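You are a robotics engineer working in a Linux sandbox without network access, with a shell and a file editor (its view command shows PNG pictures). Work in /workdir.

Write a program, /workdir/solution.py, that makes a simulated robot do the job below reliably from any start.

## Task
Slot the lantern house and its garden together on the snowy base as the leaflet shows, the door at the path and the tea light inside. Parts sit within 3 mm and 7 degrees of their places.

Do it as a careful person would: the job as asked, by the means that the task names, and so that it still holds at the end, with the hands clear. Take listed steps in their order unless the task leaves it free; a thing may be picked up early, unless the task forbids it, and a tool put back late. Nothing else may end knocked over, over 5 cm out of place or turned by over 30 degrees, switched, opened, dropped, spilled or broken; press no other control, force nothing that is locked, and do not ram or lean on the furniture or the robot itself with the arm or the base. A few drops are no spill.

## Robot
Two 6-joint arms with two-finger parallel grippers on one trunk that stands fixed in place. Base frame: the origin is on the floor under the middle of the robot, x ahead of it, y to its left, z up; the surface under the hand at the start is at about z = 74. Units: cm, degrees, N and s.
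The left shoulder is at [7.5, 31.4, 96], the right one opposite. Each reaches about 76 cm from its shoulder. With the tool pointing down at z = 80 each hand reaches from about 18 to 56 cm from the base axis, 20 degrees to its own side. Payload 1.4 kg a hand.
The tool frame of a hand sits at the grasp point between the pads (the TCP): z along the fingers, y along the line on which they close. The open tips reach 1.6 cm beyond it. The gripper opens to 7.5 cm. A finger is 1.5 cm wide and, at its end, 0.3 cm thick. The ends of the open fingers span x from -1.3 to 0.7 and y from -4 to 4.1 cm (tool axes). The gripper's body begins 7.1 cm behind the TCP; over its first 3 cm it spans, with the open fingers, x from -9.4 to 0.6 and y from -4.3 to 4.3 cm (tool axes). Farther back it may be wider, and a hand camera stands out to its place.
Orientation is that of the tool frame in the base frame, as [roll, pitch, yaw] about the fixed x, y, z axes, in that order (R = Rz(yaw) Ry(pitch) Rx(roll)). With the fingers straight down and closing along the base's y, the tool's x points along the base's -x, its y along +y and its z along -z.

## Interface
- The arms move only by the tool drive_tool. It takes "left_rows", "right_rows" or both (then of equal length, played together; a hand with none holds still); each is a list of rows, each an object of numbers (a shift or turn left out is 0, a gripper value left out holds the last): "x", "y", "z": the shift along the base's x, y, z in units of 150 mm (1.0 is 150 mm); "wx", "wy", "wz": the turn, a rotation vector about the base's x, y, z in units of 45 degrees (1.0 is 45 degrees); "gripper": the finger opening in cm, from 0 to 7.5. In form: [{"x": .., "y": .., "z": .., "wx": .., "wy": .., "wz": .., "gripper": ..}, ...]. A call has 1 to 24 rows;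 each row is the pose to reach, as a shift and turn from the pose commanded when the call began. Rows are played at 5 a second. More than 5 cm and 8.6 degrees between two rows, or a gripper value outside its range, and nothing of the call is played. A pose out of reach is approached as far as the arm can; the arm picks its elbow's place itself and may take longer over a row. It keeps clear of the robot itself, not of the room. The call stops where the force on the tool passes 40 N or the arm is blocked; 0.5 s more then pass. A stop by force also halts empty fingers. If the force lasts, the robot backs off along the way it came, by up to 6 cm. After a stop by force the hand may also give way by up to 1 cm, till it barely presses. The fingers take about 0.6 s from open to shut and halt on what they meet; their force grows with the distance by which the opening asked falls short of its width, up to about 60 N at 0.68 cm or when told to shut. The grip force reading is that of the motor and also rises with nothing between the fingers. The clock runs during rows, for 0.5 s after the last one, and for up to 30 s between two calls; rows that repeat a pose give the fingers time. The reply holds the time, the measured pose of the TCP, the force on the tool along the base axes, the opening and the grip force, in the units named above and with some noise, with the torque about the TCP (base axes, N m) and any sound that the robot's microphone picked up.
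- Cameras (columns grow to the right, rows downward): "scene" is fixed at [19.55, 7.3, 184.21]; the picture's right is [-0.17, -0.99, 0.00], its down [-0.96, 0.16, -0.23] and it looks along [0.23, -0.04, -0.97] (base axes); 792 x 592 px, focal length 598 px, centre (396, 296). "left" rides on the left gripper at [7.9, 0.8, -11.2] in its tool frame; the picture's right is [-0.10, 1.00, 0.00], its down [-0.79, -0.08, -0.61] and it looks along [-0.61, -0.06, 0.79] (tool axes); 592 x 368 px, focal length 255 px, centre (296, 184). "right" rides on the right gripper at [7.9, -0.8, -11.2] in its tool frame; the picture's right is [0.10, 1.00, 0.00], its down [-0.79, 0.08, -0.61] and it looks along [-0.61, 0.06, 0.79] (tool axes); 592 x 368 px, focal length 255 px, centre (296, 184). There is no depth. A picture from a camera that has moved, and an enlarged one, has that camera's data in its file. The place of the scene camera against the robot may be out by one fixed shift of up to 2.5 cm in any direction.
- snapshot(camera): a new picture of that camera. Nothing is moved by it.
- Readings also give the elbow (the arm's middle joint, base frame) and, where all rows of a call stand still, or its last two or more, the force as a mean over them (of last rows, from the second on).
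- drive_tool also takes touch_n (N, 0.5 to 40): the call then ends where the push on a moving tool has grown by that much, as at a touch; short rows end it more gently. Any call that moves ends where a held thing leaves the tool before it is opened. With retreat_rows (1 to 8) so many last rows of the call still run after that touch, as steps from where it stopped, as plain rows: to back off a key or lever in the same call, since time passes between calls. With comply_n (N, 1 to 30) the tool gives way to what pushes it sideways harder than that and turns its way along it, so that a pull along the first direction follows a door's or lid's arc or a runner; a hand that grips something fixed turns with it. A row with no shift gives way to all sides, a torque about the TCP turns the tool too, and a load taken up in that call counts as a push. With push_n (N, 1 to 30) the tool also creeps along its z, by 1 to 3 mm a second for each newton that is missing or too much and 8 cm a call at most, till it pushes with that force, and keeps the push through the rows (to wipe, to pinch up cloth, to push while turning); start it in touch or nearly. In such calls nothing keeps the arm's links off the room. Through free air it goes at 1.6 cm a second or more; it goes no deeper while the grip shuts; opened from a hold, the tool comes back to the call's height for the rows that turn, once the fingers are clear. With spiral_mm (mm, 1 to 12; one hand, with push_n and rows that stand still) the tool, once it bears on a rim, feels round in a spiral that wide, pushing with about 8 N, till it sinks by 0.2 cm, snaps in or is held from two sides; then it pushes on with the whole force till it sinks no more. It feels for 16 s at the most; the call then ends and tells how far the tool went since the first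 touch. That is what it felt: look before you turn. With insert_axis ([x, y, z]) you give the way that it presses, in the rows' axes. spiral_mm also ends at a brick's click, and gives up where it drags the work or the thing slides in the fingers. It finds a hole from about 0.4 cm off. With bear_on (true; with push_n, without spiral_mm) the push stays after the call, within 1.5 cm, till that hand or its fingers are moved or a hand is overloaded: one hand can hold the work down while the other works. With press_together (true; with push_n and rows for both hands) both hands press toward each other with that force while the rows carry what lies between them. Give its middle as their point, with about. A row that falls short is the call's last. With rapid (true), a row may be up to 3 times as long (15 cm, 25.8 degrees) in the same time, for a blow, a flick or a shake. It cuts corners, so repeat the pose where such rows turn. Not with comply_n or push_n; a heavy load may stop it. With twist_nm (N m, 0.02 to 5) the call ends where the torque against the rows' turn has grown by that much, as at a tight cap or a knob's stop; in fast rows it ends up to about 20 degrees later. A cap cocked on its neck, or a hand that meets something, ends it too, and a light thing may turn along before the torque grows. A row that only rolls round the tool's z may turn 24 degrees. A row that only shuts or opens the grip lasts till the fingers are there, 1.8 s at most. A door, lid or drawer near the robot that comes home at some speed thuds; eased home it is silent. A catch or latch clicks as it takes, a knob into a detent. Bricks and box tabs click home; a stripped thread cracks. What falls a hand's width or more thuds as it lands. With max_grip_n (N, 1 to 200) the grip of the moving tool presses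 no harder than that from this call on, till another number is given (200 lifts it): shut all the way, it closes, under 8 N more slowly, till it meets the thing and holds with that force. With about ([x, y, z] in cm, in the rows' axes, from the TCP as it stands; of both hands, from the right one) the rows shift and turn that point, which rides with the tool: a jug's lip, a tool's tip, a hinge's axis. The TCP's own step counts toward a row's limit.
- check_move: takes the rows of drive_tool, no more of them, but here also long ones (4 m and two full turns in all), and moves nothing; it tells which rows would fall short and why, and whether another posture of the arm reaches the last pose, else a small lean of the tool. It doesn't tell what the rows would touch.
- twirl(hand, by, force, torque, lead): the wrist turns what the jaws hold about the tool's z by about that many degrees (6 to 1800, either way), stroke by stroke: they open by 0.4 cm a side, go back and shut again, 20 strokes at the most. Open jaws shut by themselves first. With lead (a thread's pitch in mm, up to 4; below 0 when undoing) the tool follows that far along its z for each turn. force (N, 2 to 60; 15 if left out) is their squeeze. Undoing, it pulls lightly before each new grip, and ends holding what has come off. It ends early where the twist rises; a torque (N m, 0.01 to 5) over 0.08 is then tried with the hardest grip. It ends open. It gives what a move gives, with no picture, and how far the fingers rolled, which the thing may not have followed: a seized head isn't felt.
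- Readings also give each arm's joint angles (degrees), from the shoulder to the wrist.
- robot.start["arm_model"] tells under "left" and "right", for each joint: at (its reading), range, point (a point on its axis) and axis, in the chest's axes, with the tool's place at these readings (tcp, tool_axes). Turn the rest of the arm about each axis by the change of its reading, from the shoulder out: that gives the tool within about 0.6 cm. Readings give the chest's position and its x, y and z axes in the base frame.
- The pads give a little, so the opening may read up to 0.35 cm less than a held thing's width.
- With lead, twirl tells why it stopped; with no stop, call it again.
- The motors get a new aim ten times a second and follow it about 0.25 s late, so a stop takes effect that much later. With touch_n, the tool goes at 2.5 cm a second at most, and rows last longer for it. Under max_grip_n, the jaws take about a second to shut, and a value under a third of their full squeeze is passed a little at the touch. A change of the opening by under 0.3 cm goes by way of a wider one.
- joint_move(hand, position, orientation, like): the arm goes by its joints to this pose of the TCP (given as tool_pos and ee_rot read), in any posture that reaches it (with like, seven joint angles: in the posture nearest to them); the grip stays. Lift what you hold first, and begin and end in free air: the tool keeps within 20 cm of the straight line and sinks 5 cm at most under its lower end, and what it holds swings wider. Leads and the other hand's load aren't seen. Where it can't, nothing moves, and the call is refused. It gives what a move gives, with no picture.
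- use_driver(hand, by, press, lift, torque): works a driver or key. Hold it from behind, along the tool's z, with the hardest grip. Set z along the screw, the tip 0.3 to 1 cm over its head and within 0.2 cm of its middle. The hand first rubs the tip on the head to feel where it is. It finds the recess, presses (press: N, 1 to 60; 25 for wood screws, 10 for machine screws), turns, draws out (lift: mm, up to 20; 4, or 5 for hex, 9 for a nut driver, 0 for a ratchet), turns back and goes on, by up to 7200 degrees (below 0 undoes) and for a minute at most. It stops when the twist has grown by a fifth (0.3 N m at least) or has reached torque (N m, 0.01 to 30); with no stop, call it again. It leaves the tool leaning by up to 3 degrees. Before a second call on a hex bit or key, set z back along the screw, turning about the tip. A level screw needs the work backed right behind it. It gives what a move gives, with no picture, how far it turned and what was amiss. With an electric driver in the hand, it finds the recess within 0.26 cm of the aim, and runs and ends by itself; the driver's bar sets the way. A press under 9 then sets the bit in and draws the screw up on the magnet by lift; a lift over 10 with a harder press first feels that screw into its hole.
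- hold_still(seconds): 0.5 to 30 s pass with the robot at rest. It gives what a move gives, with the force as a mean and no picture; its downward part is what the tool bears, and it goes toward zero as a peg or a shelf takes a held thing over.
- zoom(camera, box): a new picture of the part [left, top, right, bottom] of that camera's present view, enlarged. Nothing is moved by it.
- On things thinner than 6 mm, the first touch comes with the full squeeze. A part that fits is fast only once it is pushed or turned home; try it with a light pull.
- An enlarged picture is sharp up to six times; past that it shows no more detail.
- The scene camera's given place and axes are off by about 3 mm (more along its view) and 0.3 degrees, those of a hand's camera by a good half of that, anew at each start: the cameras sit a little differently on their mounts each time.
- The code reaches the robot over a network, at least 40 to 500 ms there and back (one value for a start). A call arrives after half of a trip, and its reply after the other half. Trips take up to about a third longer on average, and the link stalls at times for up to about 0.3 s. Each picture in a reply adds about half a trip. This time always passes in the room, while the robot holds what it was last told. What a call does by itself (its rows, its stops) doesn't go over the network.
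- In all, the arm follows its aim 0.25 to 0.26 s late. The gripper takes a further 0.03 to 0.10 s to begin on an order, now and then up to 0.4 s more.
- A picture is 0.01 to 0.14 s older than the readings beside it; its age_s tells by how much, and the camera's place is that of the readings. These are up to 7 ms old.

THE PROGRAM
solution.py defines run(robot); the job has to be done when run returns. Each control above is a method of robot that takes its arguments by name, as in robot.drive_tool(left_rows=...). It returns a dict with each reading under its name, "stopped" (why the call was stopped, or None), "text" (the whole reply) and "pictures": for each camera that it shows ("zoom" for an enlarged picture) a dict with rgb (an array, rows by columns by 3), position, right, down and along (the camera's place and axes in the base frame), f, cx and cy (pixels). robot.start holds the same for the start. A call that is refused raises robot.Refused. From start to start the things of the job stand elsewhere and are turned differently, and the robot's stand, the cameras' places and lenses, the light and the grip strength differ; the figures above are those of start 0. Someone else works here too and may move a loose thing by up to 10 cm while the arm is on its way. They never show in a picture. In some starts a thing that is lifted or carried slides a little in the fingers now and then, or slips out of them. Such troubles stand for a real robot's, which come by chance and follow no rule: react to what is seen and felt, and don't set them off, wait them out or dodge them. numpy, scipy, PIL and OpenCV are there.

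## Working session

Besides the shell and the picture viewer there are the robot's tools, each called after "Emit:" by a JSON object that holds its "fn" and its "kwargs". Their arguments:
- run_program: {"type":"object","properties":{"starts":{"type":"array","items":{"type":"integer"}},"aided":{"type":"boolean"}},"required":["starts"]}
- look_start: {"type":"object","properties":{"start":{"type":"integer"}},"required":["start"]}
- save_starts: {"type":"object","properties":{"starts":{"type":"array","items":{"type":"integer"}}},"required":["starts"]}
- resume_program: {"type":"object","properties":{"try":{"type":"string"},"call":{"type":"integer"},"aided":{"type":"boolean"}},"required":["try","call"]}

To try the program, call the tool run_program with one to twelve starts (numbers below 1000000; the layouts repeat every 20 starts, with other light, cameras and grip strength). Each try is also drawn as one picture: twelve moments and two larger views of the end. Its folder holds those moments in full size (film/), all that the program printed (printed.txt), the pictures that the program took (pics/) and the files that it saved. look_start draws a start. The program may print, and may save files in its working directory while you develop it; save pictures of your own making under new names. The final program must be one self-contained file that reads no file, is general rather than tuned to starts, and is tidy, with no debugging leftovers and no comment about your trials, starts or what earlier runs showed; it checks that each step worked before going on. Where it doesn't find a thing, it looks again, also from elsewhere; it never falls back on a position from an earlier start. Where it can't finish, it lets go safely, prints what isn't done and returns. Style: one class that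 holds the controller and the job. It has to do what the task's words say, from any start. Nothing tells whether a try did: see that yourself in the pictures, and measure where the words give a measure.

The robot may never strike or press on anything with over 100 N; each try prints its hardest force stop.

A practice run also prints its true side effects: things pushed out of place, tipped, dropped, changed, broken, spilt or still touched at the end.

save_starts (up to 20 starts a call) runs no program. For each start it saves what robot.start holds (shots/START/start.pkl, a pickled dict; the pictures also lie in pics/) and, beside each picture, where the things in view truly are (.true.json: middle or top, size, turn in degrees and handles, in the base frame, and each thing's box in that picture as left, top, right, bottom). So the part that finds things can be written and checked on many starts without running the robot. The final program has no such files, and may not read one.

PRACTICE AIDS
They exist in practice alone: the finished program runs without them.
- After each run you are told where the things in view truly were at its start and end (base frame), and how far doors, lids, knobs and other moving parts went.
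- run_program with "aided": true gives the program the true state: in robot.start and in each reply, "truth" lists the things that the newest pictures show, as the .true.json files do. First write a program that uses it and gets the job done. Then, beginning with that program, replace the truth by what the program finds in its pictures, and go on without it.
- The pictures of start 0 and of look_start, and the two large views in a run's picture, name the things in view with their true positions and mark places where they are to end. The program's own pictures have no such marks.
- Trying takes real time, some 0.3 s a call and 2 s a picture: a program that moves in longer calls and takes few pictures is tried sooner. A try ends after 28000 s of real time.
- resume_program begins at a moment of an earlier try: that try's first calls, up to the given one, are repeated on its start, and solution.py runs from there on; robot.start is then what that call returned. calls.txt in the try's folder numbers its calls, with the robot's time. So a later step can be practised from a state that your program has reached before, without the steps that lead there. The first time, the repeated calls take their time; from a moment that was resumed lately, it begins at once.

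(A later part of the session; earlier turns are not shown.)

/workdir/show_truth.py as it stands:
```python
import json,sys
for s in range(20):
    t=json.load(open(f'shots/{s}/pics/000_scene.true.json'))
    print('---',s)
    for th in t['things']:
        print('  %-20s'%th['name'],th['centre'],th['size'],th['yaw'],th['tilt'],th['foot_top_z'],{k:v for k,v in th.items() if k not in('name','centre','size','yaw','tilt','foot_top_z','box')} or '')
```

View /tmp/m0.png

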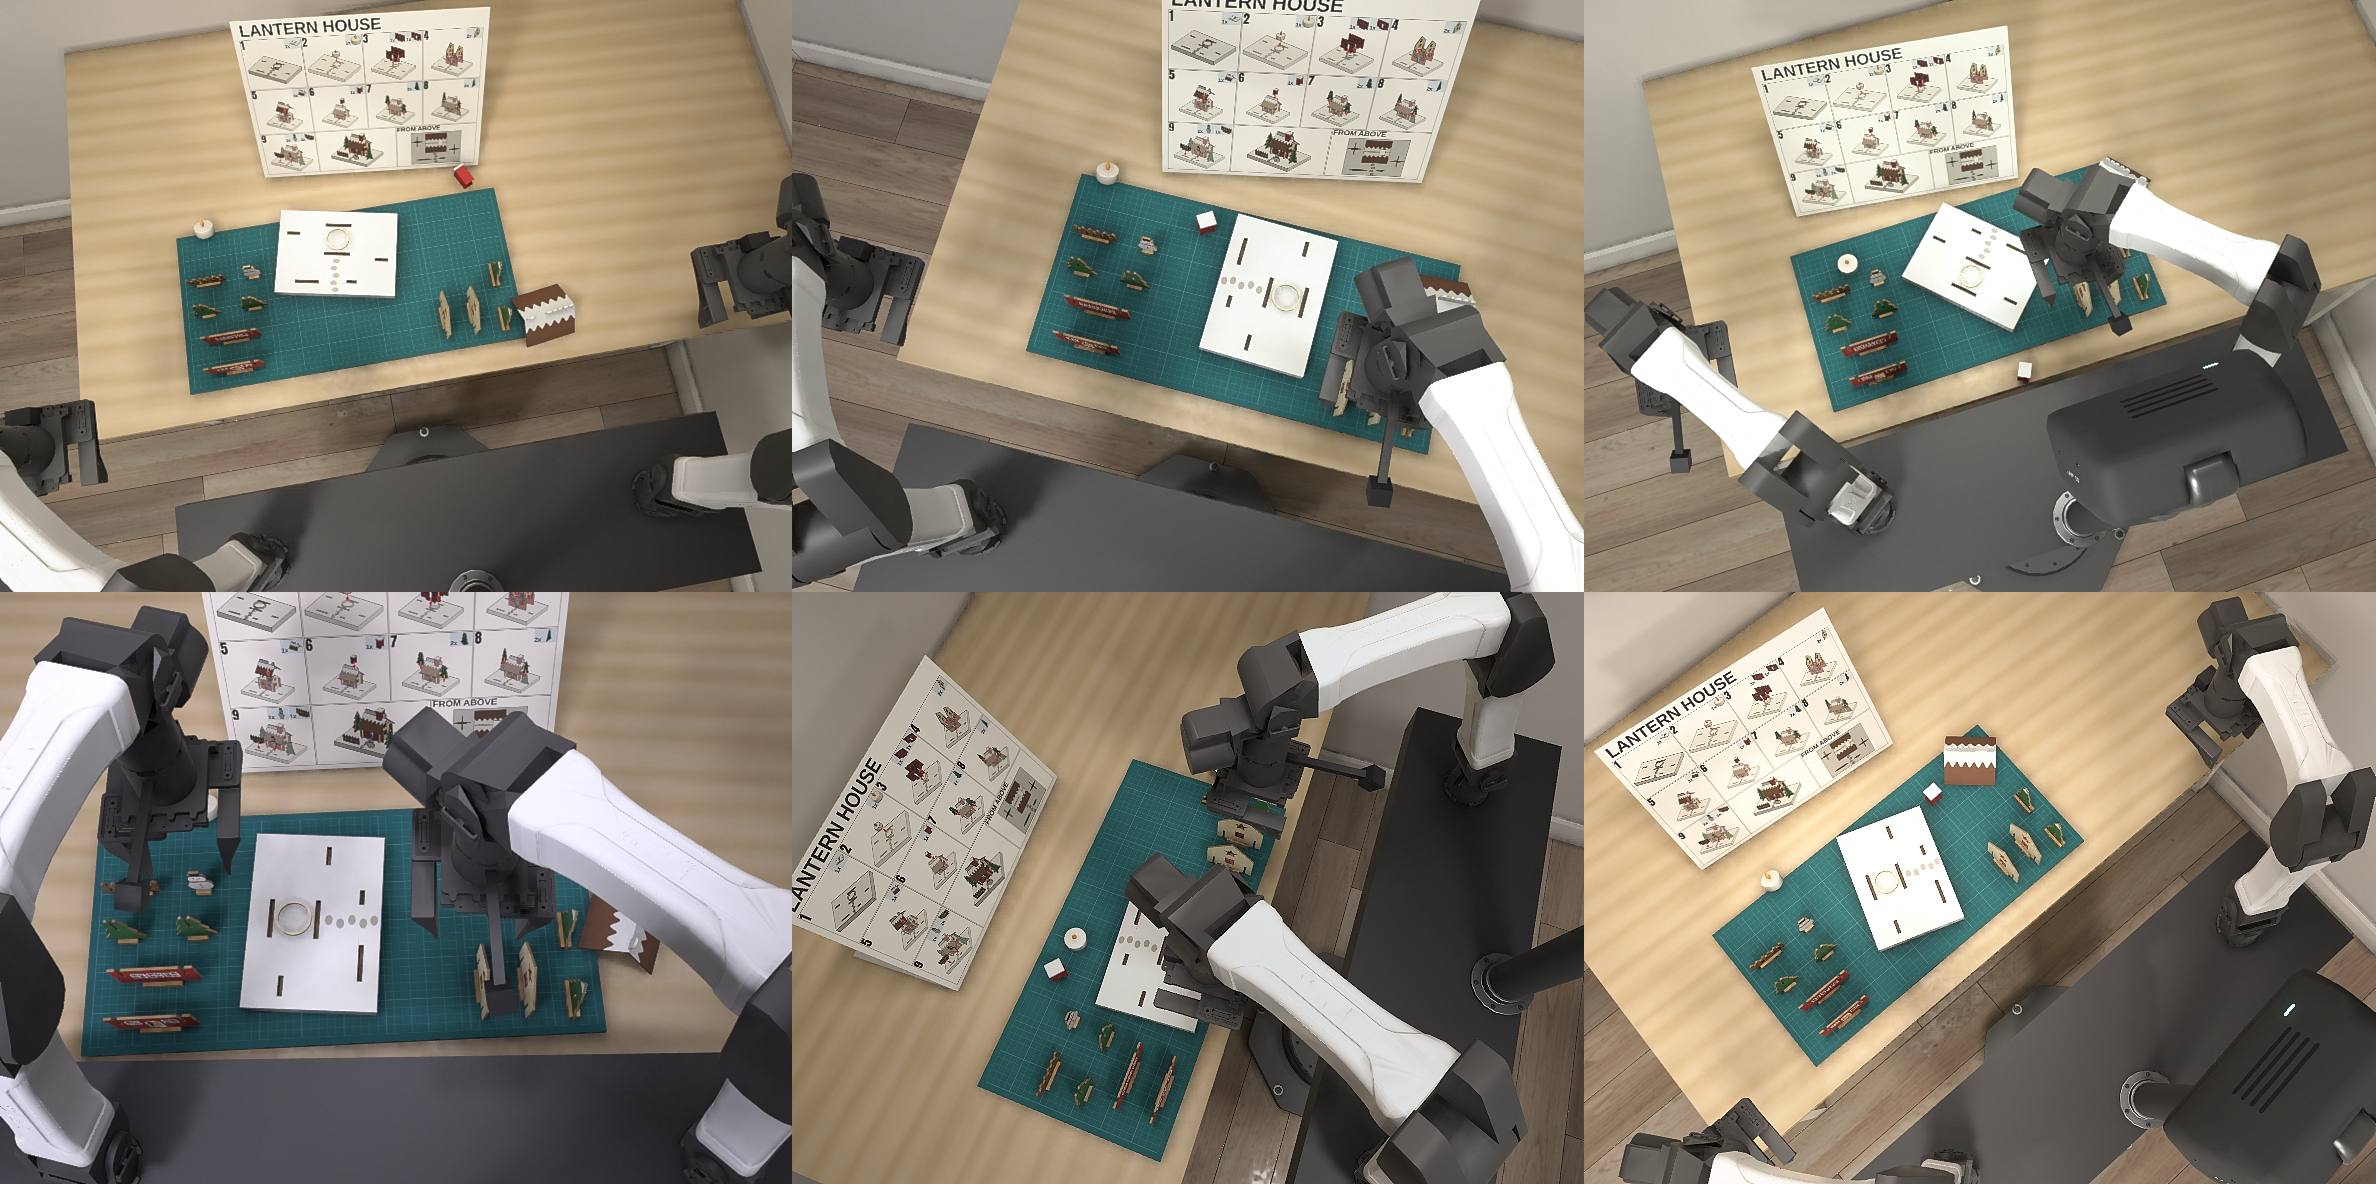

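```bash
cd /workdir; python3 show_truth.py | grep -E -- '---|base|light|roof|chimney|board|leaflet|door'; python3 -c "
import pickle
for s in range(20):
    d=pickle.load(open(f'shots/{s}/start.pkl','rb'))
    print(s,d['left_tool_pos'],d['left_ee_rot'],d['right_tool_pos'],d['chest position'],d['pictures']['scene']['position'],d['pictures']['scene']['f'],d['pictures']['left']['f'])
"
```

```text
--- 0
  snowy base           [55.8, 13.0, 76.2] [22.0, 16.0, 2.7] -102.0 0 [74.9, 77.6] 
  battery tea light    [65.5, 37.3, 76.3] [3.6, 3.6, 3.4] -38.0 29 [73.6, 79.0] 
  door wall            [37.5, 33.5, 78.2] [9.6, 0.3, 6.6] -90.0 0 [74.9, 81.5] 
  folded roof          [37.7, -22.7, 77.9] [9.4, 9.6, 6.9] 98.0 6 [74.0, 81.8] 
  chimney              [67.6, -13.5, 75.3] [2.2, 2.6, 4.0] -64.0 88 [73.9, 76.6] 
--- 1
  snowy base           [47.6, -0.2, 76.2] [22.0, 16.0, 2.7] 177.0 0 [74.9, 77.6] 
  battery tea light    [61.5, 29.2, 76.3] [3.6, 3.6, 3.4] 117.0 26 [73.7, 78.9] 
  door wall            [33.4, 24.3, 78.2] [9.6, 0.3, 6.6] -91.0 0 [74.9, 81.5] 
  folded roof          [52.0, -25.3, 78.3] [9.4, 9.6, 6.9] 92.0 0 [74.9, 81.8] 
  chimney              [56.1, 11.8, 76.9] [2.2, 2.6, 4.0] 30.0 0 [74.9, 78.9] 
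  teal project board   [45.1, 2.7, 74.9] [62.0, 30.0, 1.8] -91.0 0 [74.0, 75.8] 
--- 2
  snowy base           [42.2, 1.8, 76.2] [22.0, 16.0, 2.7] 46.0 0 [74.9, 77.6] 
  battery tea light    [49.6, 23.9, 76.6] [3.6, 3.6, 3.4] -143.0 0 [74.9, 78.3] 
  door wall            [27.9, 23.8, 78.2] [9.6, 0.3, 6.6] -89.0 0 [74.9, 81.5] 
  folded roof          [50.1, -28.6, 77.9] [9.4, 9.6, 6.9] -140.0 6 [74.0, 81.8] 
  chimney              [21.2, -0.1, 76.0] [2.2, 2.6, 4.0] -116.0 0 [74.0, 78.0] 
  teal project board   [40.2, 2.5, 74.9] [62.0, 30.0, 1.8] -89.0 0 [74.0, 75.8] 
--- 3
  snowy base           [34.0, 11.0, 76.2] [22.0, 16.0, 2.7] -3.0 0 [74.9, 77.6] 
  battery tea light    [50.1, 25.7, 76.2] [3.6, 3.6, 3.4] 94.0 21 [73.9, 78.5] 
  door wall            [21.6, 29.0, 78.2] [9.6, 0.3, 6.6] -88.0 0 [74.9, 81.5] 
  folded roof          [33.2, -27.3, 77.9] [9.4, 9.6, 6.9] 160.0 6 [74.0, 81.8] 
  chimney              [42.8, -14.1, 76.9] [2.2, 2.6, 4.0] -20.0 0 [74.9, 78.9] 
  teal project board   [34.3, 7.9, 74.9] [62.0, 30.0, 1.8] -88.0 0 [74.0, 75.8] 
  lantern house leaflet [65.6, 1.5, 87.3] [42.0, 19.3, 26.5] -88.0 0 [74.0, 100.5] 
--- 4
  snowy base           [43.5, 9.4, 76.2] [22.0, 16.0, 2.7] 94.0 0 [74.9, 77.6] 
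  battery tea light    [58.0, 12.1, 76.6] [3.6, 3.6, 3.4] -76.0 0 [74.9, 78.3] 
  door wall            [36.2, 29.3, 78.2] [9.6, 0.3, 6.6] -91.0 0 [74.9, 81.5] 
  folded roof          [44.1, -28.6, 77.9] [9.4, 9.6, 6.9] -128.0 6 [74.0, 81.8] 
  chimney              [58.6, 18.1, 76.9] [2.2, 2.6, 4.0] -43.0 0 [74.9, 78.9] 
  teal project board   [47.7, 7.5, 74.9] [62.0, 30.0, 1.8] -91.0 0 [74.0, 75.8] 
--- 5
  snowy base           [50.6, 6.1, 76.2] [22.0, 16.0, 2.7] -19.0 0 [74.9, 77.6] 
  battery tea light    [65.6, 23.8, 76.3] [3.6, 3.6, 3.4] 98.0 26 [73.8, 78.7] 
  door wall            [37.5, 28.5, 78.2] [9.6, 0.3, 6.6] -90.0 0 [74.9, 81.5] 
  folded roof          [59.7, -18.1, 78.3] [9.4, 9.6, 6.9] -132.0 0 [74.9, 81.8] 
  chimney              [58.5, -8.2, 76.9] [2.2, 2.6, 4.0] 2.0 0 [74.9, 78.9] 
--- 6
  snowy base           [40.1, 10.8, 76.2] [22.0, 16.0, 2.7] 5.0 0 [74.9, 77.6] 
  battery tea light    [55.4, 37.9, 76.6] [3.6, 3.6, 3.4] 137.0 0 [74.9, 78.3] 
  door wall            [29.7, 29.7, 78.2] [9.6, 0.3, 6.6] -89.0 0 [74.9, 81.5] 
  folded roof          [46.8, -4.1, 78.3] [9.4, 9.6, 6.9] -179.0 0 [74.9, 81.8] 
  chimney              [60.4, 13.0, 76.0] [2.2, 2.6, 4.0] -113.0 0 [74.0, 78.0] 
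  teal project board   [42.1, 8.4, 74.9] [62.0, 30.0, 1.8] -89.0 0 [74.0, 75.8] 
--- 7
  snowy base           [45.7, 12.8, 76.2] [22.0, 16.0, 2.7] 96.0 0 [74.9, 77.6] 
  battery tea light    [51.3, 34.7, 76.6] [3.6, 3.6, 3.4] 57.0 0 [74.9, 78.3] 
  door wall            [27.5, 33.5, 78.2] [9.6, 0.3, 6.6] -90.0 0 [74.9, 81.5] 
  folded roof          [31.6, -23.9, 77.9] [9.4, 9.6, 6.9] -164.0 6 [74.0, 81.8] 
  chimney              [43.8, -26.7, 76.0] [2.2, 2.6, 4.0] -129.0 0 [74.0, 78.0] 
  teal project board   [39.5, 12.0, 74.9] [62.0, 30.0, 1.8] -90.0 0 [74.0, 75.8] 
--- 8
  snowy base           [43.5, 17.0, 76.2] [22.0, 16.0, 2.7] -90.0 0 [74.9, 77.6] 
  battery tea light    [61.0, 43.8, 76.2] [3.6, 3.6, 3.4] -84.0 20 [73.9, 78.5] 
  door wall            [32.5, 38.5, 78.2] [9.6, 0.3, 6.6] -90.0 0 [74.9, 81.5] 
  folded roof          [38.8, -18.7, 77.9] [9.4, 9.6, 6.9] -175.0 6 [74.0, 81.8] 
  chimney              [56.6, 27.7, 76.9] [2.2, 2.6, 4.0] 109.0 0 [74.9, 78.9] 
  teal project board   [44.5, 17.0, 74.9] [62.0, 30.0, 1.8] -90.0 0 [74.0, 75.8] 
--- 9
  snowy base           [62.0, 10.7, 76.2] [22.0, 16.0, 2.7] 91.0 0 [74.9, 77.6] 
  battery tea light    [64.4, 37.6, 76.6] [3.6, 3.6, 3.4] 113.0 0 [74.9, 78.3] 
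  door wall            [40.1, 29.4, 78.2] [9.6, 0.3, 6.6] -86.0 0 [74.9, 81.5] 
  folded roof          [63.8, -10.9, 78.3] [9.4, 9.6, 6.9] 104.0 0 [74.9, 81.8] 
  chimney              [44.8, 20.5, 76.9] [2.2, 2.6, 4.0] -23.0 0 [74.9, 78.9] 
--- 10
  snowy base           [34.5, 12.1, 76.2] [22.0, 16.0, 2.7] 19.0 0 [74.9, 77.6] 
  battery tea light    [52.4, 15.7, 76.6] [3.6, 3.6, 3.4] 118.0 0 [74.9, 78.3] 
  door wall            [26.5, 33.5, 78.2] [9.6, 0.3, 6.6] -89.0 0 [74.9, 81.5] 
  folded roof          [41.8, -23.5, 77.9] [9.4, 9.6, 6.9] -58.0 6 [74.0, 81.8] 
  chimney              [59.3, -12.8, 76.0] [2.2, 2.6, 4.0] 92.0 0 [74.0, 78.0] 
  teal project board   [38.8, 12.2, 74.9] [62.0, 30.0, 1.8] -89.0 0 [74.0, 75.8] 
  lantern house leaflet [69.2, 14.9, 87.3] [42.0, 19.3, 26.5] -96.0 0 [74.0, 100.5] 
--- 11
  snowy base           [33.5, 9.4, 76.1] [22.0, 16.0, 2.7] -170.0 1 [74.6, 77.7] 
  battery tea light    [53.9, 33.6, 76.6] [3.6, 3.6, 3.4] -7.0 0 [74.9, 78.3] 
  door wall            [28.3, 34.0, 78.2] [9.6, 0.3, 6.6] -88.0 0 [74.9, 81.5] 
  folded roof          [44.5, -22.1, 77.9] [9.4, 9.6, 6.9] 117.0 6 [74.0, 81.8] 
  chimney              [54.2, -13.6, 76.9] [2.2, 2.6, 4.0] 156.0 0 [74.9, 78.9] 
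  teal project board   [41.0, 13.0, 74.9] [62.0, 30.0, 1.8] -88.0 0 [74.0, 75.8] 
--- 12
  snowy base           [35.5, 0.3, 76.2] [22.0, 16.0, 2.7] 172.0 0 [74.9, 77.6] 
  battery tea light    [52.9, 18.5, 76.6] [3.6, 3.6, 3.4] 173.0 0 [74.9, 78.3] 
  door wall            [28.8, 27.0, 78.2] [9.6, 0.3, 6.6] -95.0 0 [74.9, 81.5] 
  folded roof          [45.8, -18.6, 78.3] [9.4, 9.6, 6.9] -95.0 0 [74.9, 81.8] 
  chimney              [24.6, -29.3, 75.3] [2.2, 2.6, 4.0] 174.0 88 [73.9, 76.6] 
  teal project board   [38.9, 4.6, 74.9] [62.0, 30.0, 1.8] -95.0 0 [74.0, 75.8] 
  lantern house leaflet [71.7, -2.4, 87.3] [42.0, 19.3, 26.5] -94.0 0 [74.0, 100.5] 
--- 13
  snowy base           [52.7, 0.4, 76.2] [22.0, 16.0, 2.7] 135.0 0 [74.9, 77.6] 
  battery tea light    [63.6, 26.8, 76.6] [3.6, 3.6, 3.4] -144.0 0 [74.9, 78.3] 
  door wall            [37.5, 23.5, 78.2] [9.6, 0.3, 6.6] -90.0 0 [74.9, 81.5] 
  folded roof          [43.7, -32.3, 78.0] [9.4, 9.6, 6.9] -92.0 7 [74.0, 82.0] 
  chimney              [36.3, -7.7, 76.9] [2.2, 2.6, 4.0] -38.0 0 [74.9, 78.9] 
  teal project board   [49.5, 2.0, 74.9] [62.0, 30.0, 1.8] -90.0 0 [74.0, 75.8] 
--- 14
  snowy base           [50.7, 1.9, 76.2] [22.0, 16.0, 2.7] 115.0 0 [74.9, 77.6] 
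  battery tea light    [61.0, 26.7, 76.2] [3.6, 3.6, 3.4] -100.0 20 [73.9, 78.5] 
  door wall            [32.5, 23.5, 78.2] [9.6, 0.3, 6.6] -90.0 0 [74.9, 81.5] 
  folded roof          [60.3, -26.5, 77.9] [9.4, 9.6, 6.9] -15.0 5 [74.0, 81.9] 
  chimney              [38.6, -32.5, 75.3] [2.2, 2.6, 4.0] -162.0 88 [73.9, 76.6] 
  teal project board   [44.5, 2.0, 74.9] [62.0, 30.0, 1.8] -90.0 0 [74.0, 75.8] 
--- 15
  snowy base           [38.5, 7.0, 76.2] [22.0, 16.0, 2.7] -90.0 0 [74.9, 77.6] 
  battery tea light    [51.9, 14.7, 76.6] [3.6, 3.6, 3.4] 177.0 0 [74.9, 78.3] 
  door wall            [27.5, 28.5, 78.2] [9.6, 0.3, 6.6] -90.0 0 [74.9, 81.5] 
  folded roof          [42.5, -12.6, 78.3] [9.4, 9.6, 6.9] -95.0 0 [74.9, 81.8] 
  chimney              [50.5, 8.7, 76.9] [2.2, 2.6, 4.0] -32.0 0 [74.9, 78.9] 
  teal project board   [39.5, 7.0, 74.9] [62.0, 30.0, 1.8] -90.0 0 [74.0, 75.8] 
--- 16
  snowy base           [39.5, 6.3, 76.2] [22.0, 16.0, 2.7] -175.0 0 [74.9, 77.6] 
  battery tea light    [57.1, 26.8, 76.6] [3.6, 3.6, 3.4] -151.0 0 [74.9, 78.3] 
  door wall            [32.5, 28.5, 78.2] [9.6, 0.3, 6.6] -90.0 0 [74.9, 81.5] 
  folded roof          [56.3, -24.3, 77.9] [9.4, 9.6, 6.9] -159.0 6 [74.0, 81.8] 
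  chimney              [58.4, 5.0, 76.9] [2.2, 2.6, 4.0] -79.0 0 [74.9, 78.9] 
  teal project board   [44.5, 7.0, 74.9] [62.0, 30.0, 1.8] -90.0 0 [74.0, 75.8] 
--- 17
  snowy base           [52.1, 9.0, 76.2] [22.0, 16.0, 2.7] 93.0 0 [74.9, 77.6] 
  battery tea light    [64.0, 22.3, 76.6] [3.6, 3.6, 3.4] 35.0 0 [74.9, 78.3] 
  door wall            [40.3, 33.4, 78.2] [9.6, 0.3, 6.6] -88.0 0 [74.9, 81.5] 
  folded roof          [63.0, -17.5, 77.9] [9.4, 9.6, 6.9] -147.0 6 [74.0, 81.8] 
  chimney              [70.7, 7.1, 76.0] [2.2, 2.6, 4.0] 136.0 0 [74.0, 78.0] 
--- 18
  snowy base           [48.5, 2.0, 76.2] [22.0, 16.0, 2.7] -90.0 0 [74.9, 77.6] 
  battery tea light    [60.9, 26.4, 76.6] [3.6, 3.6, 3.4] 73.0 0 [74.9, 78.3] 
  door wall            [37.5, 23.5, 78.2] [9.6, 0.3, 6.6] -90.0 0 [74.9, 81.5] 
  folded roof          [50.2, -32.9, 77.9] [9.4, 9.6, 6.9] 8.0 6 [74.0, 81.8] 
  chimney              [36.3, -4.8, 76.9] [2.2, 2.6, 4.0] -152.0 0 [74.9, 78.9] 
  teal project board   [49.5, 2.0, 74.9] [62.0, 30.0, 1.8] -90.0 0 [74.0, 75.8] 
--- 19
  snowy base           [37.7, 4.6, 76.2] [22.0, 16.0, 2.7] -16.0 0 [74.9, 77.6] 
  battery tea light    [43.6, 26.4, 76.6] [3.6, 3.6, 3.4] 68.0 0 [74.9, 78.3] 
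  door wall            [22.5, 28.5, 78.2] [9.6, 0.3, 6.6] -90.0 0 [74.9, 81.5] 
  folded roof          [45.0, -20.9, 78.3] [9.4, 9.6, 6.9] 32.0 0 [74.9, 81.8] 
  chimney              [35.1, 19.3, 76.9] [2.2, 2.6, 4.0] -82.0 0 [74.9, 78.9] 
  teal project board   [34.5, 7.0, 74.9] [62.0, 30.0, 1.8] -90.0 0 [74.0, 75.8] 
  lantern house leaflet [68.1, 3.7, 87.3] [42.0, 19.3, 26.5] -78.0 0 [74.0, 100.5] 
0 [22.38, 49.85, 102.81] [179.4, 0.1, -179.9] [28.96, -41.92, 99.98] [-0.01, -0.0, 96.0] [ 19.55   7.3  184.21] 598.5 254.6
1 [26.02, 46.49, 97.18] [179.5, 0.0, -179.8] [30.73, -12.97, 97.32] [0.01, -0.02, 96.0] [ 19.24   4.66 182.94] 713.4 254.6
2 [26.0, 46.55, 101.11] [179.5, 0.0, -179.8] [25.97, -8.65, 100.24] [-0.01, 0.01, 95.98] [ -4.39  16.15 214.65] 813.3 254.6
3 [33.49, 20.95, 97.2] [-179.6, 0.0, 179.9] [26.57, -6.57, 97.31] [-0.02, -0.0, 96.01] [  4.16   0.42 172.63] 813.3 254.6
4 [30.01, 14.55, 97.33] [-179.7, -0.1, 179.9] [31.98, -9.68, 97.33] [0.0, -0.01, 95.99] [ 31.35  31.24 169.86] 586.2 254.6
5 [24.03, 48.36, 99.86] [179.5, 0.0, -179.8] [27.63, -43.63, 100.72] [-0.0, -0.0, 96.01] [ 14.81  17.89 217.63] 813.3 254.6
6 [36.39, 22.72, 97.34] [-179.9, -0.4, 179.9] [27.29, -1.69, 99.47] [-0.02, 0.0, 96.0] [ 31.41 -24.4  175.29] 765.7 254.6
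7 [21.56, 50.83, 97.27] [179.5, -0.1, -179.9] [26.97, -4.77, 97.3] [0.0, 0.02, 96.0] [  8.34   0.42 176.03] 657.7 254.6
8 [19.7, 52.18, 102.44] [179.6, -0.1, -179.9] [27.35, 0.56, 97.23] [0.01, 0.01, 96.0] [ 11.25 -14.6  207.61] 813.3 254.6
9 [23.08, 49.1, 100.7] [179.6, 0.0, -179.5] [28.34, -42.49, 97.24] [0.0, -0.0, 96.0] [ 32.05  -8.65 188.16] 544.5 254.6
10 [32.82, 22.14, 99.8] [179.9, 0.2, -180.0] [27.0, -4.9, 97.3] [0.02, -0.01, 96.0] [ 17.03  97.57 166.98] 813.3 254.6
11 [21.68, 50.91, 97.33] [179.5, -0.1, -179.8] [27.24, -1.92, 97.36] [0.02, -0.0, 95.98] [  4.83 118.87 143.11] 813.3 254.6
12 [34.67, 18.95, 97.3] [-179.6, 0.2, 179.9] [31.26, -11.78, 100.18] [-0.01, 0.0, 96.0] [  6.65 -63.82 134.41] 693.8 254.6
13 [26.43, 46.02, 97.23] [179.5, 0.0, -179.8] [29.54, -15.51, 102.22] [-0.01, 0.01, 95.99] [ 22.14  21.89 177.46] 704.3 254.6
14 [25.96, 46.58, 97.19] [179.5, 0.0, -179.9] [25.17, -10.58, 102.07] [-0.0, 0.0, 95.99] [-57.69 -70.67 203.94] 813.3 254.6
15 [31.71, 23.67, 101.83] [179.9, 0.1, 179.9] [26.61, -6.7, 97.2] [0.0, -0.01, 96.01] [ 23.03 -26.22 170.83] 813.3 254.6
16 [24.17, 48.4, 102.64] [179.5, 0.0, -179.9] [26.83, -5.71, 97.32] [0.02, 0.01, 96.01] [ 22.8  -68.59 137.49] 813.3 254.6
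17 [22.74, 49.49, 101.23] [179.5, -0.2, -179.9] [28.51, -42.19, 97.24] [0.01, -0.0, 96.0] [ 32.05   0.79 187.63] 499.4 254.6
18 [32.03, 9.75, 97.19] [179.8, 0.2, 179.9] [31.48, -11.11, 97.23] [-0.0, 0.0, 96.0] [ 29.28 -64.58 147.93] 733.7 254.6
19 [29.7, 15.47, 97.29] [179.7, 0.2, 179.9] [26.82, -5.72, 97.31] [0.01, 0.0, 95.98] [-13.37  61.96 190.83] 813.3 254.6
```

```bash
cd /workdir; python3 -c "
from PIL import Image
ims=[Image.open(f'shots/{s}/pics/000_scene.png') for s in range(6,20)]
W=Image.new('RGB',(495*4,370*4))
for i,im in enumerate(ims):
    W.paste(im.resize((495,370),Image.LANCZOS),((i%4)*495,(i//4)*370))
W.save(f'/tmp/m1.png')
"
cat > solution.py <<'E'
import numpy as np, pickle
from PIL import Image
def run(robot):
    tr=robot.start.get('truth')
    print(tr)
    boxes=[(230,0,362,99),(360,0,492,99),(240,85,372,184),(360,85,492,184),(265,195,405,300),(175,260,295,380),(425,250,585,370)]
    for i,b in enumerate(boxes):
        r=robot.zoom(camera='scene',box=list(b))
        p=r['pictures']['zoom']
        print({k:(v if k!='rgb' else v.shape) for k,v in p.items()})
        print(r['text'])
E
```

```text
(no output)
```

View /tmp/m1.png

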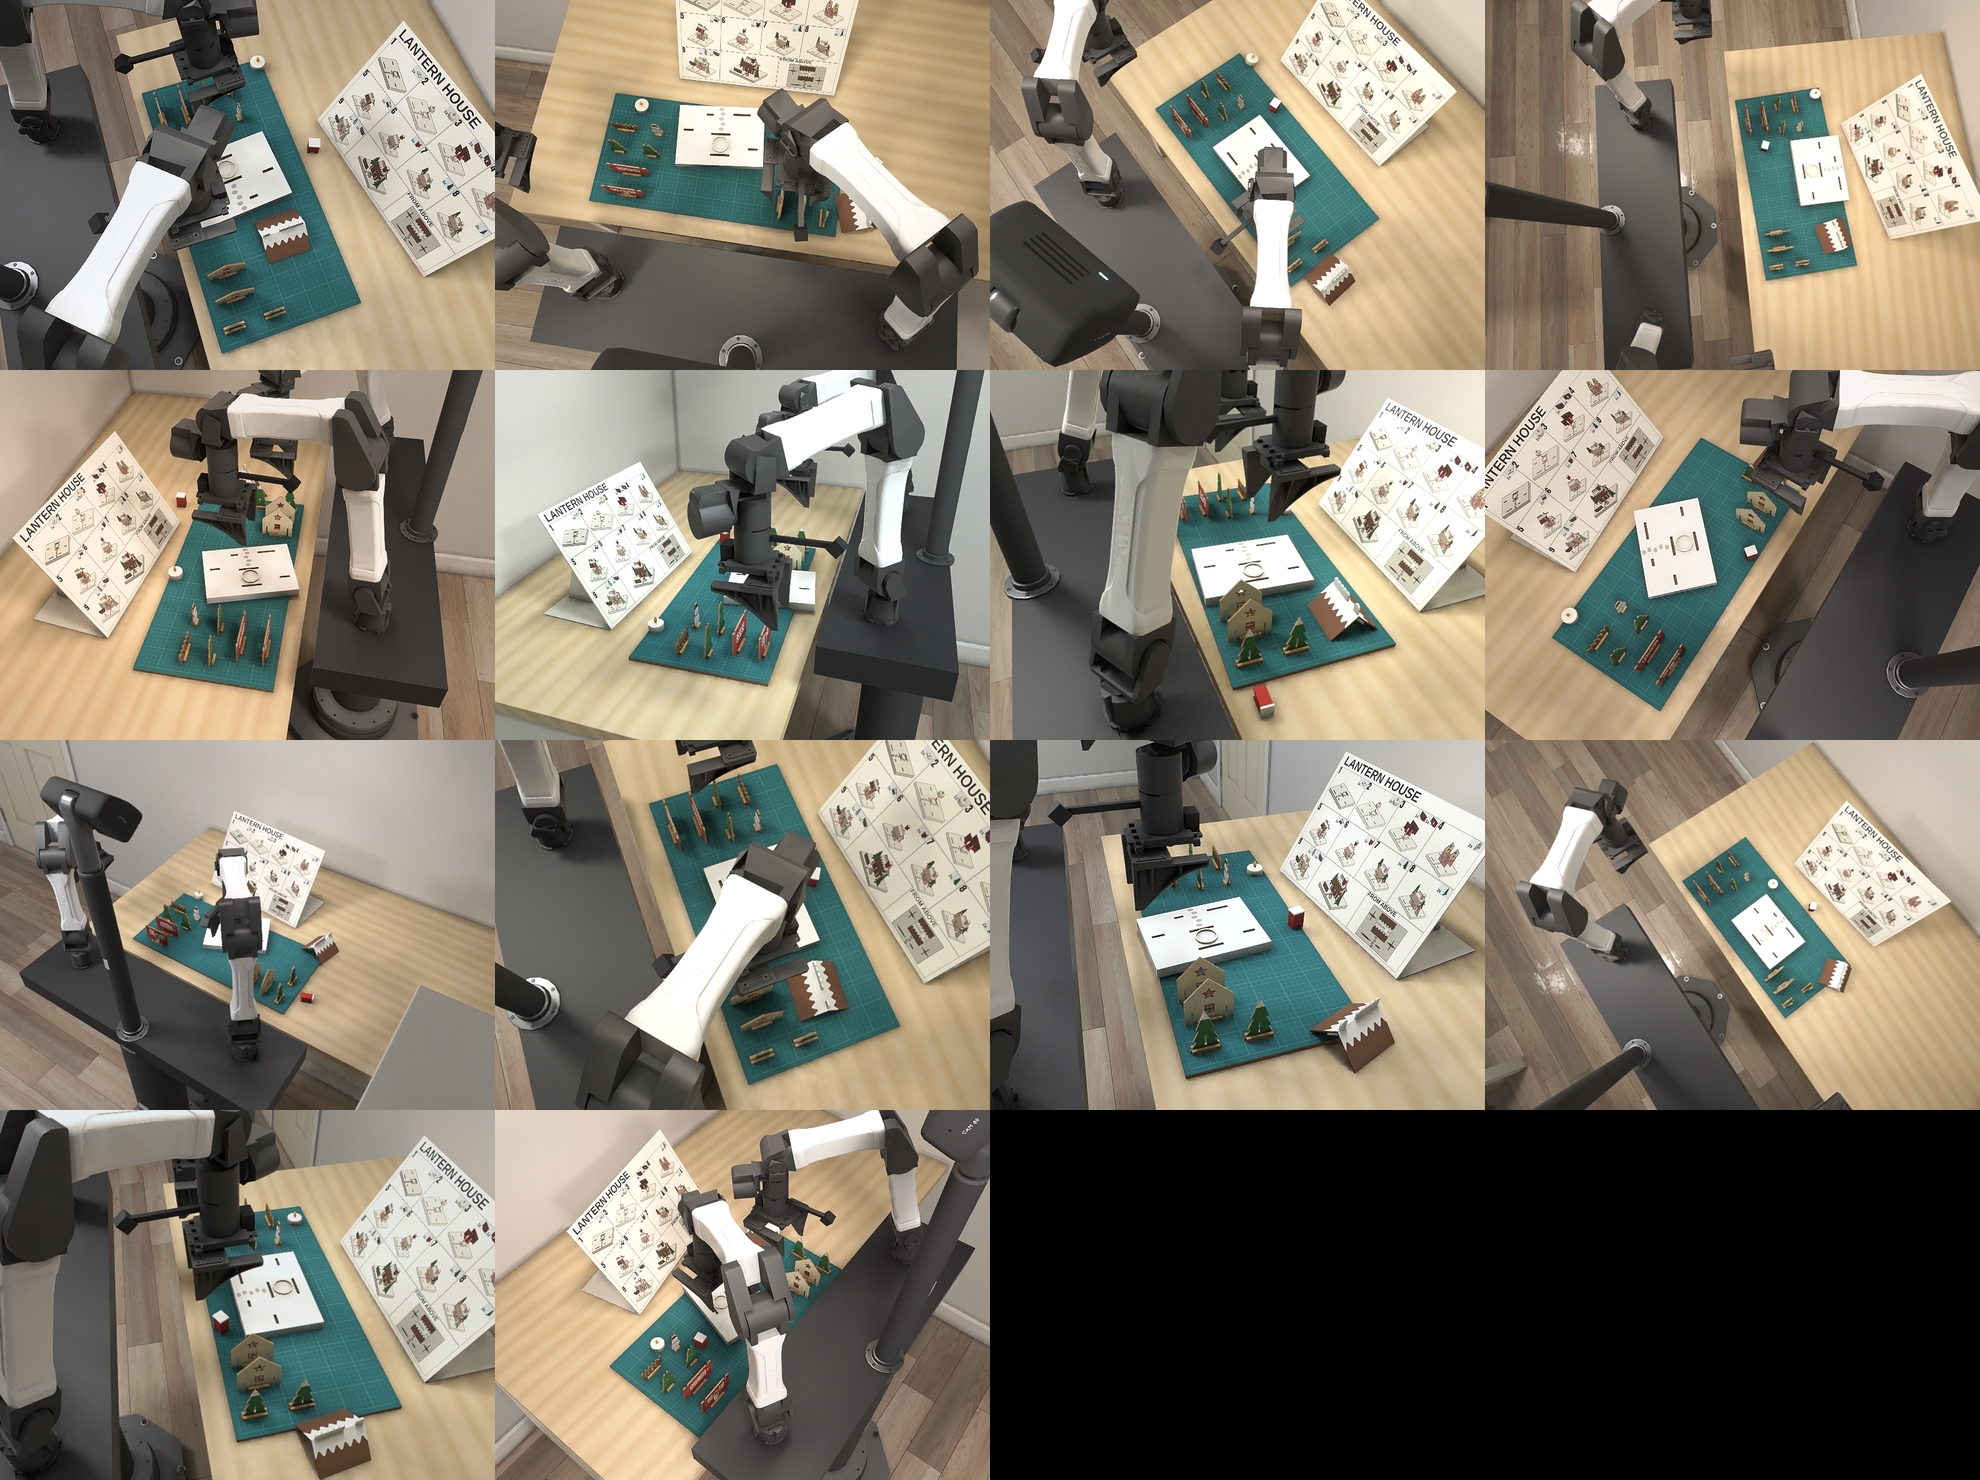

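Emit:
{"fn": "run_program", "kwargs": {"starts": [0], "aided": true}}

```text
start 0: the program ran to its end; ended at 3 s after 7 calls; force stops 0; side effects: none; picture: runs/002_start0/film.png
truly, at the start (base frame, cm): snowy base middle [55.8, 13.0, 76.2], turned -102.0 degrees; battery tea light middle [65.5, 37.3, 76.3], turned -38.0 degrees; door wall middle [37.5, 33.5, 78.2], turned -90.0 degrees; window wall middle [43.0, 33.5, 78.2], turned -90.0 degrees; gable wall middle [40.5, -4.5, 79.5], turned 0.0 degrees; gable wall middle [40.5, -9.7, 79.5], turned 0.0 degrees; folded roof middle [37.7, -22.7, 77.9], turned 98.0 degrees; chimney middle [67.6, -13.5, 75.3], turned -64.0 degrees; tabbed tree half middle [48.5, 38.0, 78.8], turned -90.0 degrees; pointed tree half middle [38.5, -15.2, 79.0], turned 0.0 degrees; tabbed tree half middle [48.5, 29.5, 78.8], turned -90.0 degrees; pointed tree half middle [47.0, -15.2, 79.0], turned 0.0 degrees; picket fence middle [54.5, 37.5, 76.8], turned -90.0 degrees; snowman middle [54.5, 29.0, 78.1], turned -90.0 degrees
truly, at the end (base frame, cm): snowy base middle [55.8, 13.0, 76.2], turned -102.0 degrees; battery tea light middle [65.5, 37.3, 76.3], turned -38.0 degrees; door wall middle [37.5, 33.5, 78.2], turned -90.0 degrees; window wall middle [43.0, 33.5, 78.2], turned -90.0 degrees; gable wall middle [40.5, -4.5, 79.5], turned 0.0 degrees; gable wall middle [40.5, -9.7, 79.5], turned 0.0 degrees; folded roof middle [37.7, -22.7, 77.9], turned 98.0 degrees; chimney middle [67.6, -13.5, 75.3], turned -64.0 degrees; tabbed tree half middle [48.5, 38.0, 78.8], turned -90.0 degrees; pointed tree half middle [38.5, -15.2, 79.0], turned 0.0 degrees; tabbed tree half middle [48.5, 29.5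, 78.8], turned -90.0 degrees; pointed tree half middle [47.0, -15.2, 79.0], turned 0.0 degrees; picket fence middle [54.5, 37.5, 76.8], turned -90.0 degrees; snowman middle [54.5, 29.0, 78.1], turned -90.0 degrees
, 'centre': [47.0, -15.2, 79.0], 'size': [4.8, 0.3, 8.2], 'yaw': 0.0, 'tilt': 0, 'foot_top_z': [74.9, 83.1]}, {'name': 'picket fence', 'centre': [54.5, 37.5, 76.8], 'size': [6.7, 0.3, 3.9], 'yaw': -90.0, 'tilt': 0, 'foot_top_z': [74.9, 78.8]}, {'name': 'snowman', 'centre': [54.5, 29.0, 78.1], 'size': [3.0, 0.3, 6.4], 'yaw': -90.0, 'tilt': 0, 'foot_top_z': [74.9, 81.3]}]
{'position': array([ 19.55,   7.3 , 184.21]), 'right': array([-0.1692, -0.9856,  0.    ]), 'down': array([-0.9586,  0.1646, -0.2325]), 'along': array([ 0.2291, -0.0393, -0.9726]), 'f': 3578.8, 'cx': 994.0, 'cy': 1770.0, 'age_s': 0.025, 'rgb': (592, 792, 3)}
5.98 times; it has an f, cx and cy of its own
{'position': array([ 19.55,   7.3 , 184.21]), 'right': array([-0.1692, -0.9856,  0.    ]), 'down': array([-0.9586,  0.1646, -0.2325]), 'along': array([ 0.2291, -0.0393, -0.9726]), 'f': 3578.8, 'cx': 216.6, 'cy': 1770.0, 'age_s': 0.015, 'rgb': (592, 792, 3)}
5.98 times; it has an f, cx and cy of its own
{'position': array([ 19.55,   7.3 , 184.21]), 'right': array([-0.1692, -0.9856,  0.    ]), 'down': array([-0.9586,  0.1646, -0.2325]), 'along': array([ 0.2291, -0.0393, -0.9726]), 'f': 3578.8, 'cx': 934.2, 'cy': 1261.7, 'age_s': 0.028, 'rgb': (592, 792, 3)}
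5.98 times; it has an f, cx and cy of its own
{'position': array([ 19.55,   7.3 , 184.21]), 'right': array([-0.1692, -0.9856,  0.    ]), 'down': array([-0.9586,  0.1646, -0.2325]), 'along': array([ 0.2291, -0.0393, -0.9726]), 'f': 3578.8, 'cx': 216.6, 'cy': 1261.7, 'age_s': 0.042, 'rgb': (592, 792, 3)}
5.98 times; it has an f, cx and cy of its own
{'position': array([ 19.55,   7.3 , 184.21]), 'right': array([-0.1692, -0.9856,  0.    ]), 'down': array([-0.9586,  0.1646, -0.2325]), 'along': array([ 0.2291, -0.0393, -0.9726]), 'f': 3374.3, 'cx': 739.9, 'cy': 569.4, 'age_s': 0.045, 'rgb': (592, 792, 3)}
5.64 times; it has an f, cx and cy of its own
{'position': array([ 19.55,   7.3 , 184.21]), 'right': array([-0.1692, -0.9856,  0.    ]), 'down': array([-0.9586,  0.1646, -0.2325]), 'along': array([ 0.2291, -0.0393, -0.9726]), 'f': 2952.5, 'cx': 1190.3, 'cy': 177.6, 'age_s': 0.025, 'rgb': (592, 792, 3)}
4.93 times; it has an f, cx and cy of its own
{'position': array([ 19.55,   7.3 , 184.21]), 'right': array([-0.1692, -0.9856,  0.    ]), 'down': array([-0.9586,  0.1646, -0.2325]), 'along': array([ 0.2291, -0.0393, -0.9726]), 'f': 2952.5, 'cx': -141.7, 'cy': 226.9, 'age_s': 0.015, 'rgb': (592, 792, 3)}
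4.93 times; it has an f, cx and cy of its own
```

```bash
cd /workdir; ls runs/002_start0 runs/002_start0/*; python3 -c "
from PIL import Image
import glob
fs=sorted(glob.glob('runs/002_start0/pics/*zoom*.png'))
print(fs)
W=Image.new('RGB',(792*2,592*2))
for i,f in enumerate(fs[:4]): W.paste(Image.open(f),((i%2)*792,(i//2)*592))
W.save('/tmp/a.png')
W=Image.new('RGB',(792*2,592*2))
for i,f in enumerate(fs[4:]): W.paste(Image.open(f),((i%2)*792,(i//2)*592))
W.save('/tmp/b.png')
"
```

```text
runs/002_start0/calls.txt
runs/002_start0/film.png
runs/002_start0/printed.txt
runs/002_start0/solution.py

runs/002_start0:
calls.txt
film
film.png
pics
printed.txt
solution.py

runs/002_start0/film:
00_0s.png
01_0s.png
02_0s.png
03_0s.png
04_0s.png
05_0s.png
06_3s.png
07_3s.png
08_3s.png
09_3s.png
10_3s.png
11_3s.png

runs/002_start0/pics:
000_left.json
000_left.png
000_right.json
000_right.png
000_scene.json
000_scene.png
001_zoom.json
001_zoom.png
002_zoom.json
002_zoom.png
003_zoom.json
003_zoom.png
004_zoom.json
004_zoom.png
005_zoom.json
005_zoom.png
006_zoom.json
006_zoom.png
007_zoom.json
007_zoom.png
['runs/002_start0/pics/001_zoom.png', 'runs/002_start0/pics/002_zoom.png', 'runs/002_start0/pics/003_zoom.png', 'runs/002_start0/pics/004_zoom.png', 'runs/002_start0/pics/005_zoom.png', 'runs/002_start0/pics/006_zoom.png', 'runs/002_start0/pics/007_zoom.png']
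```

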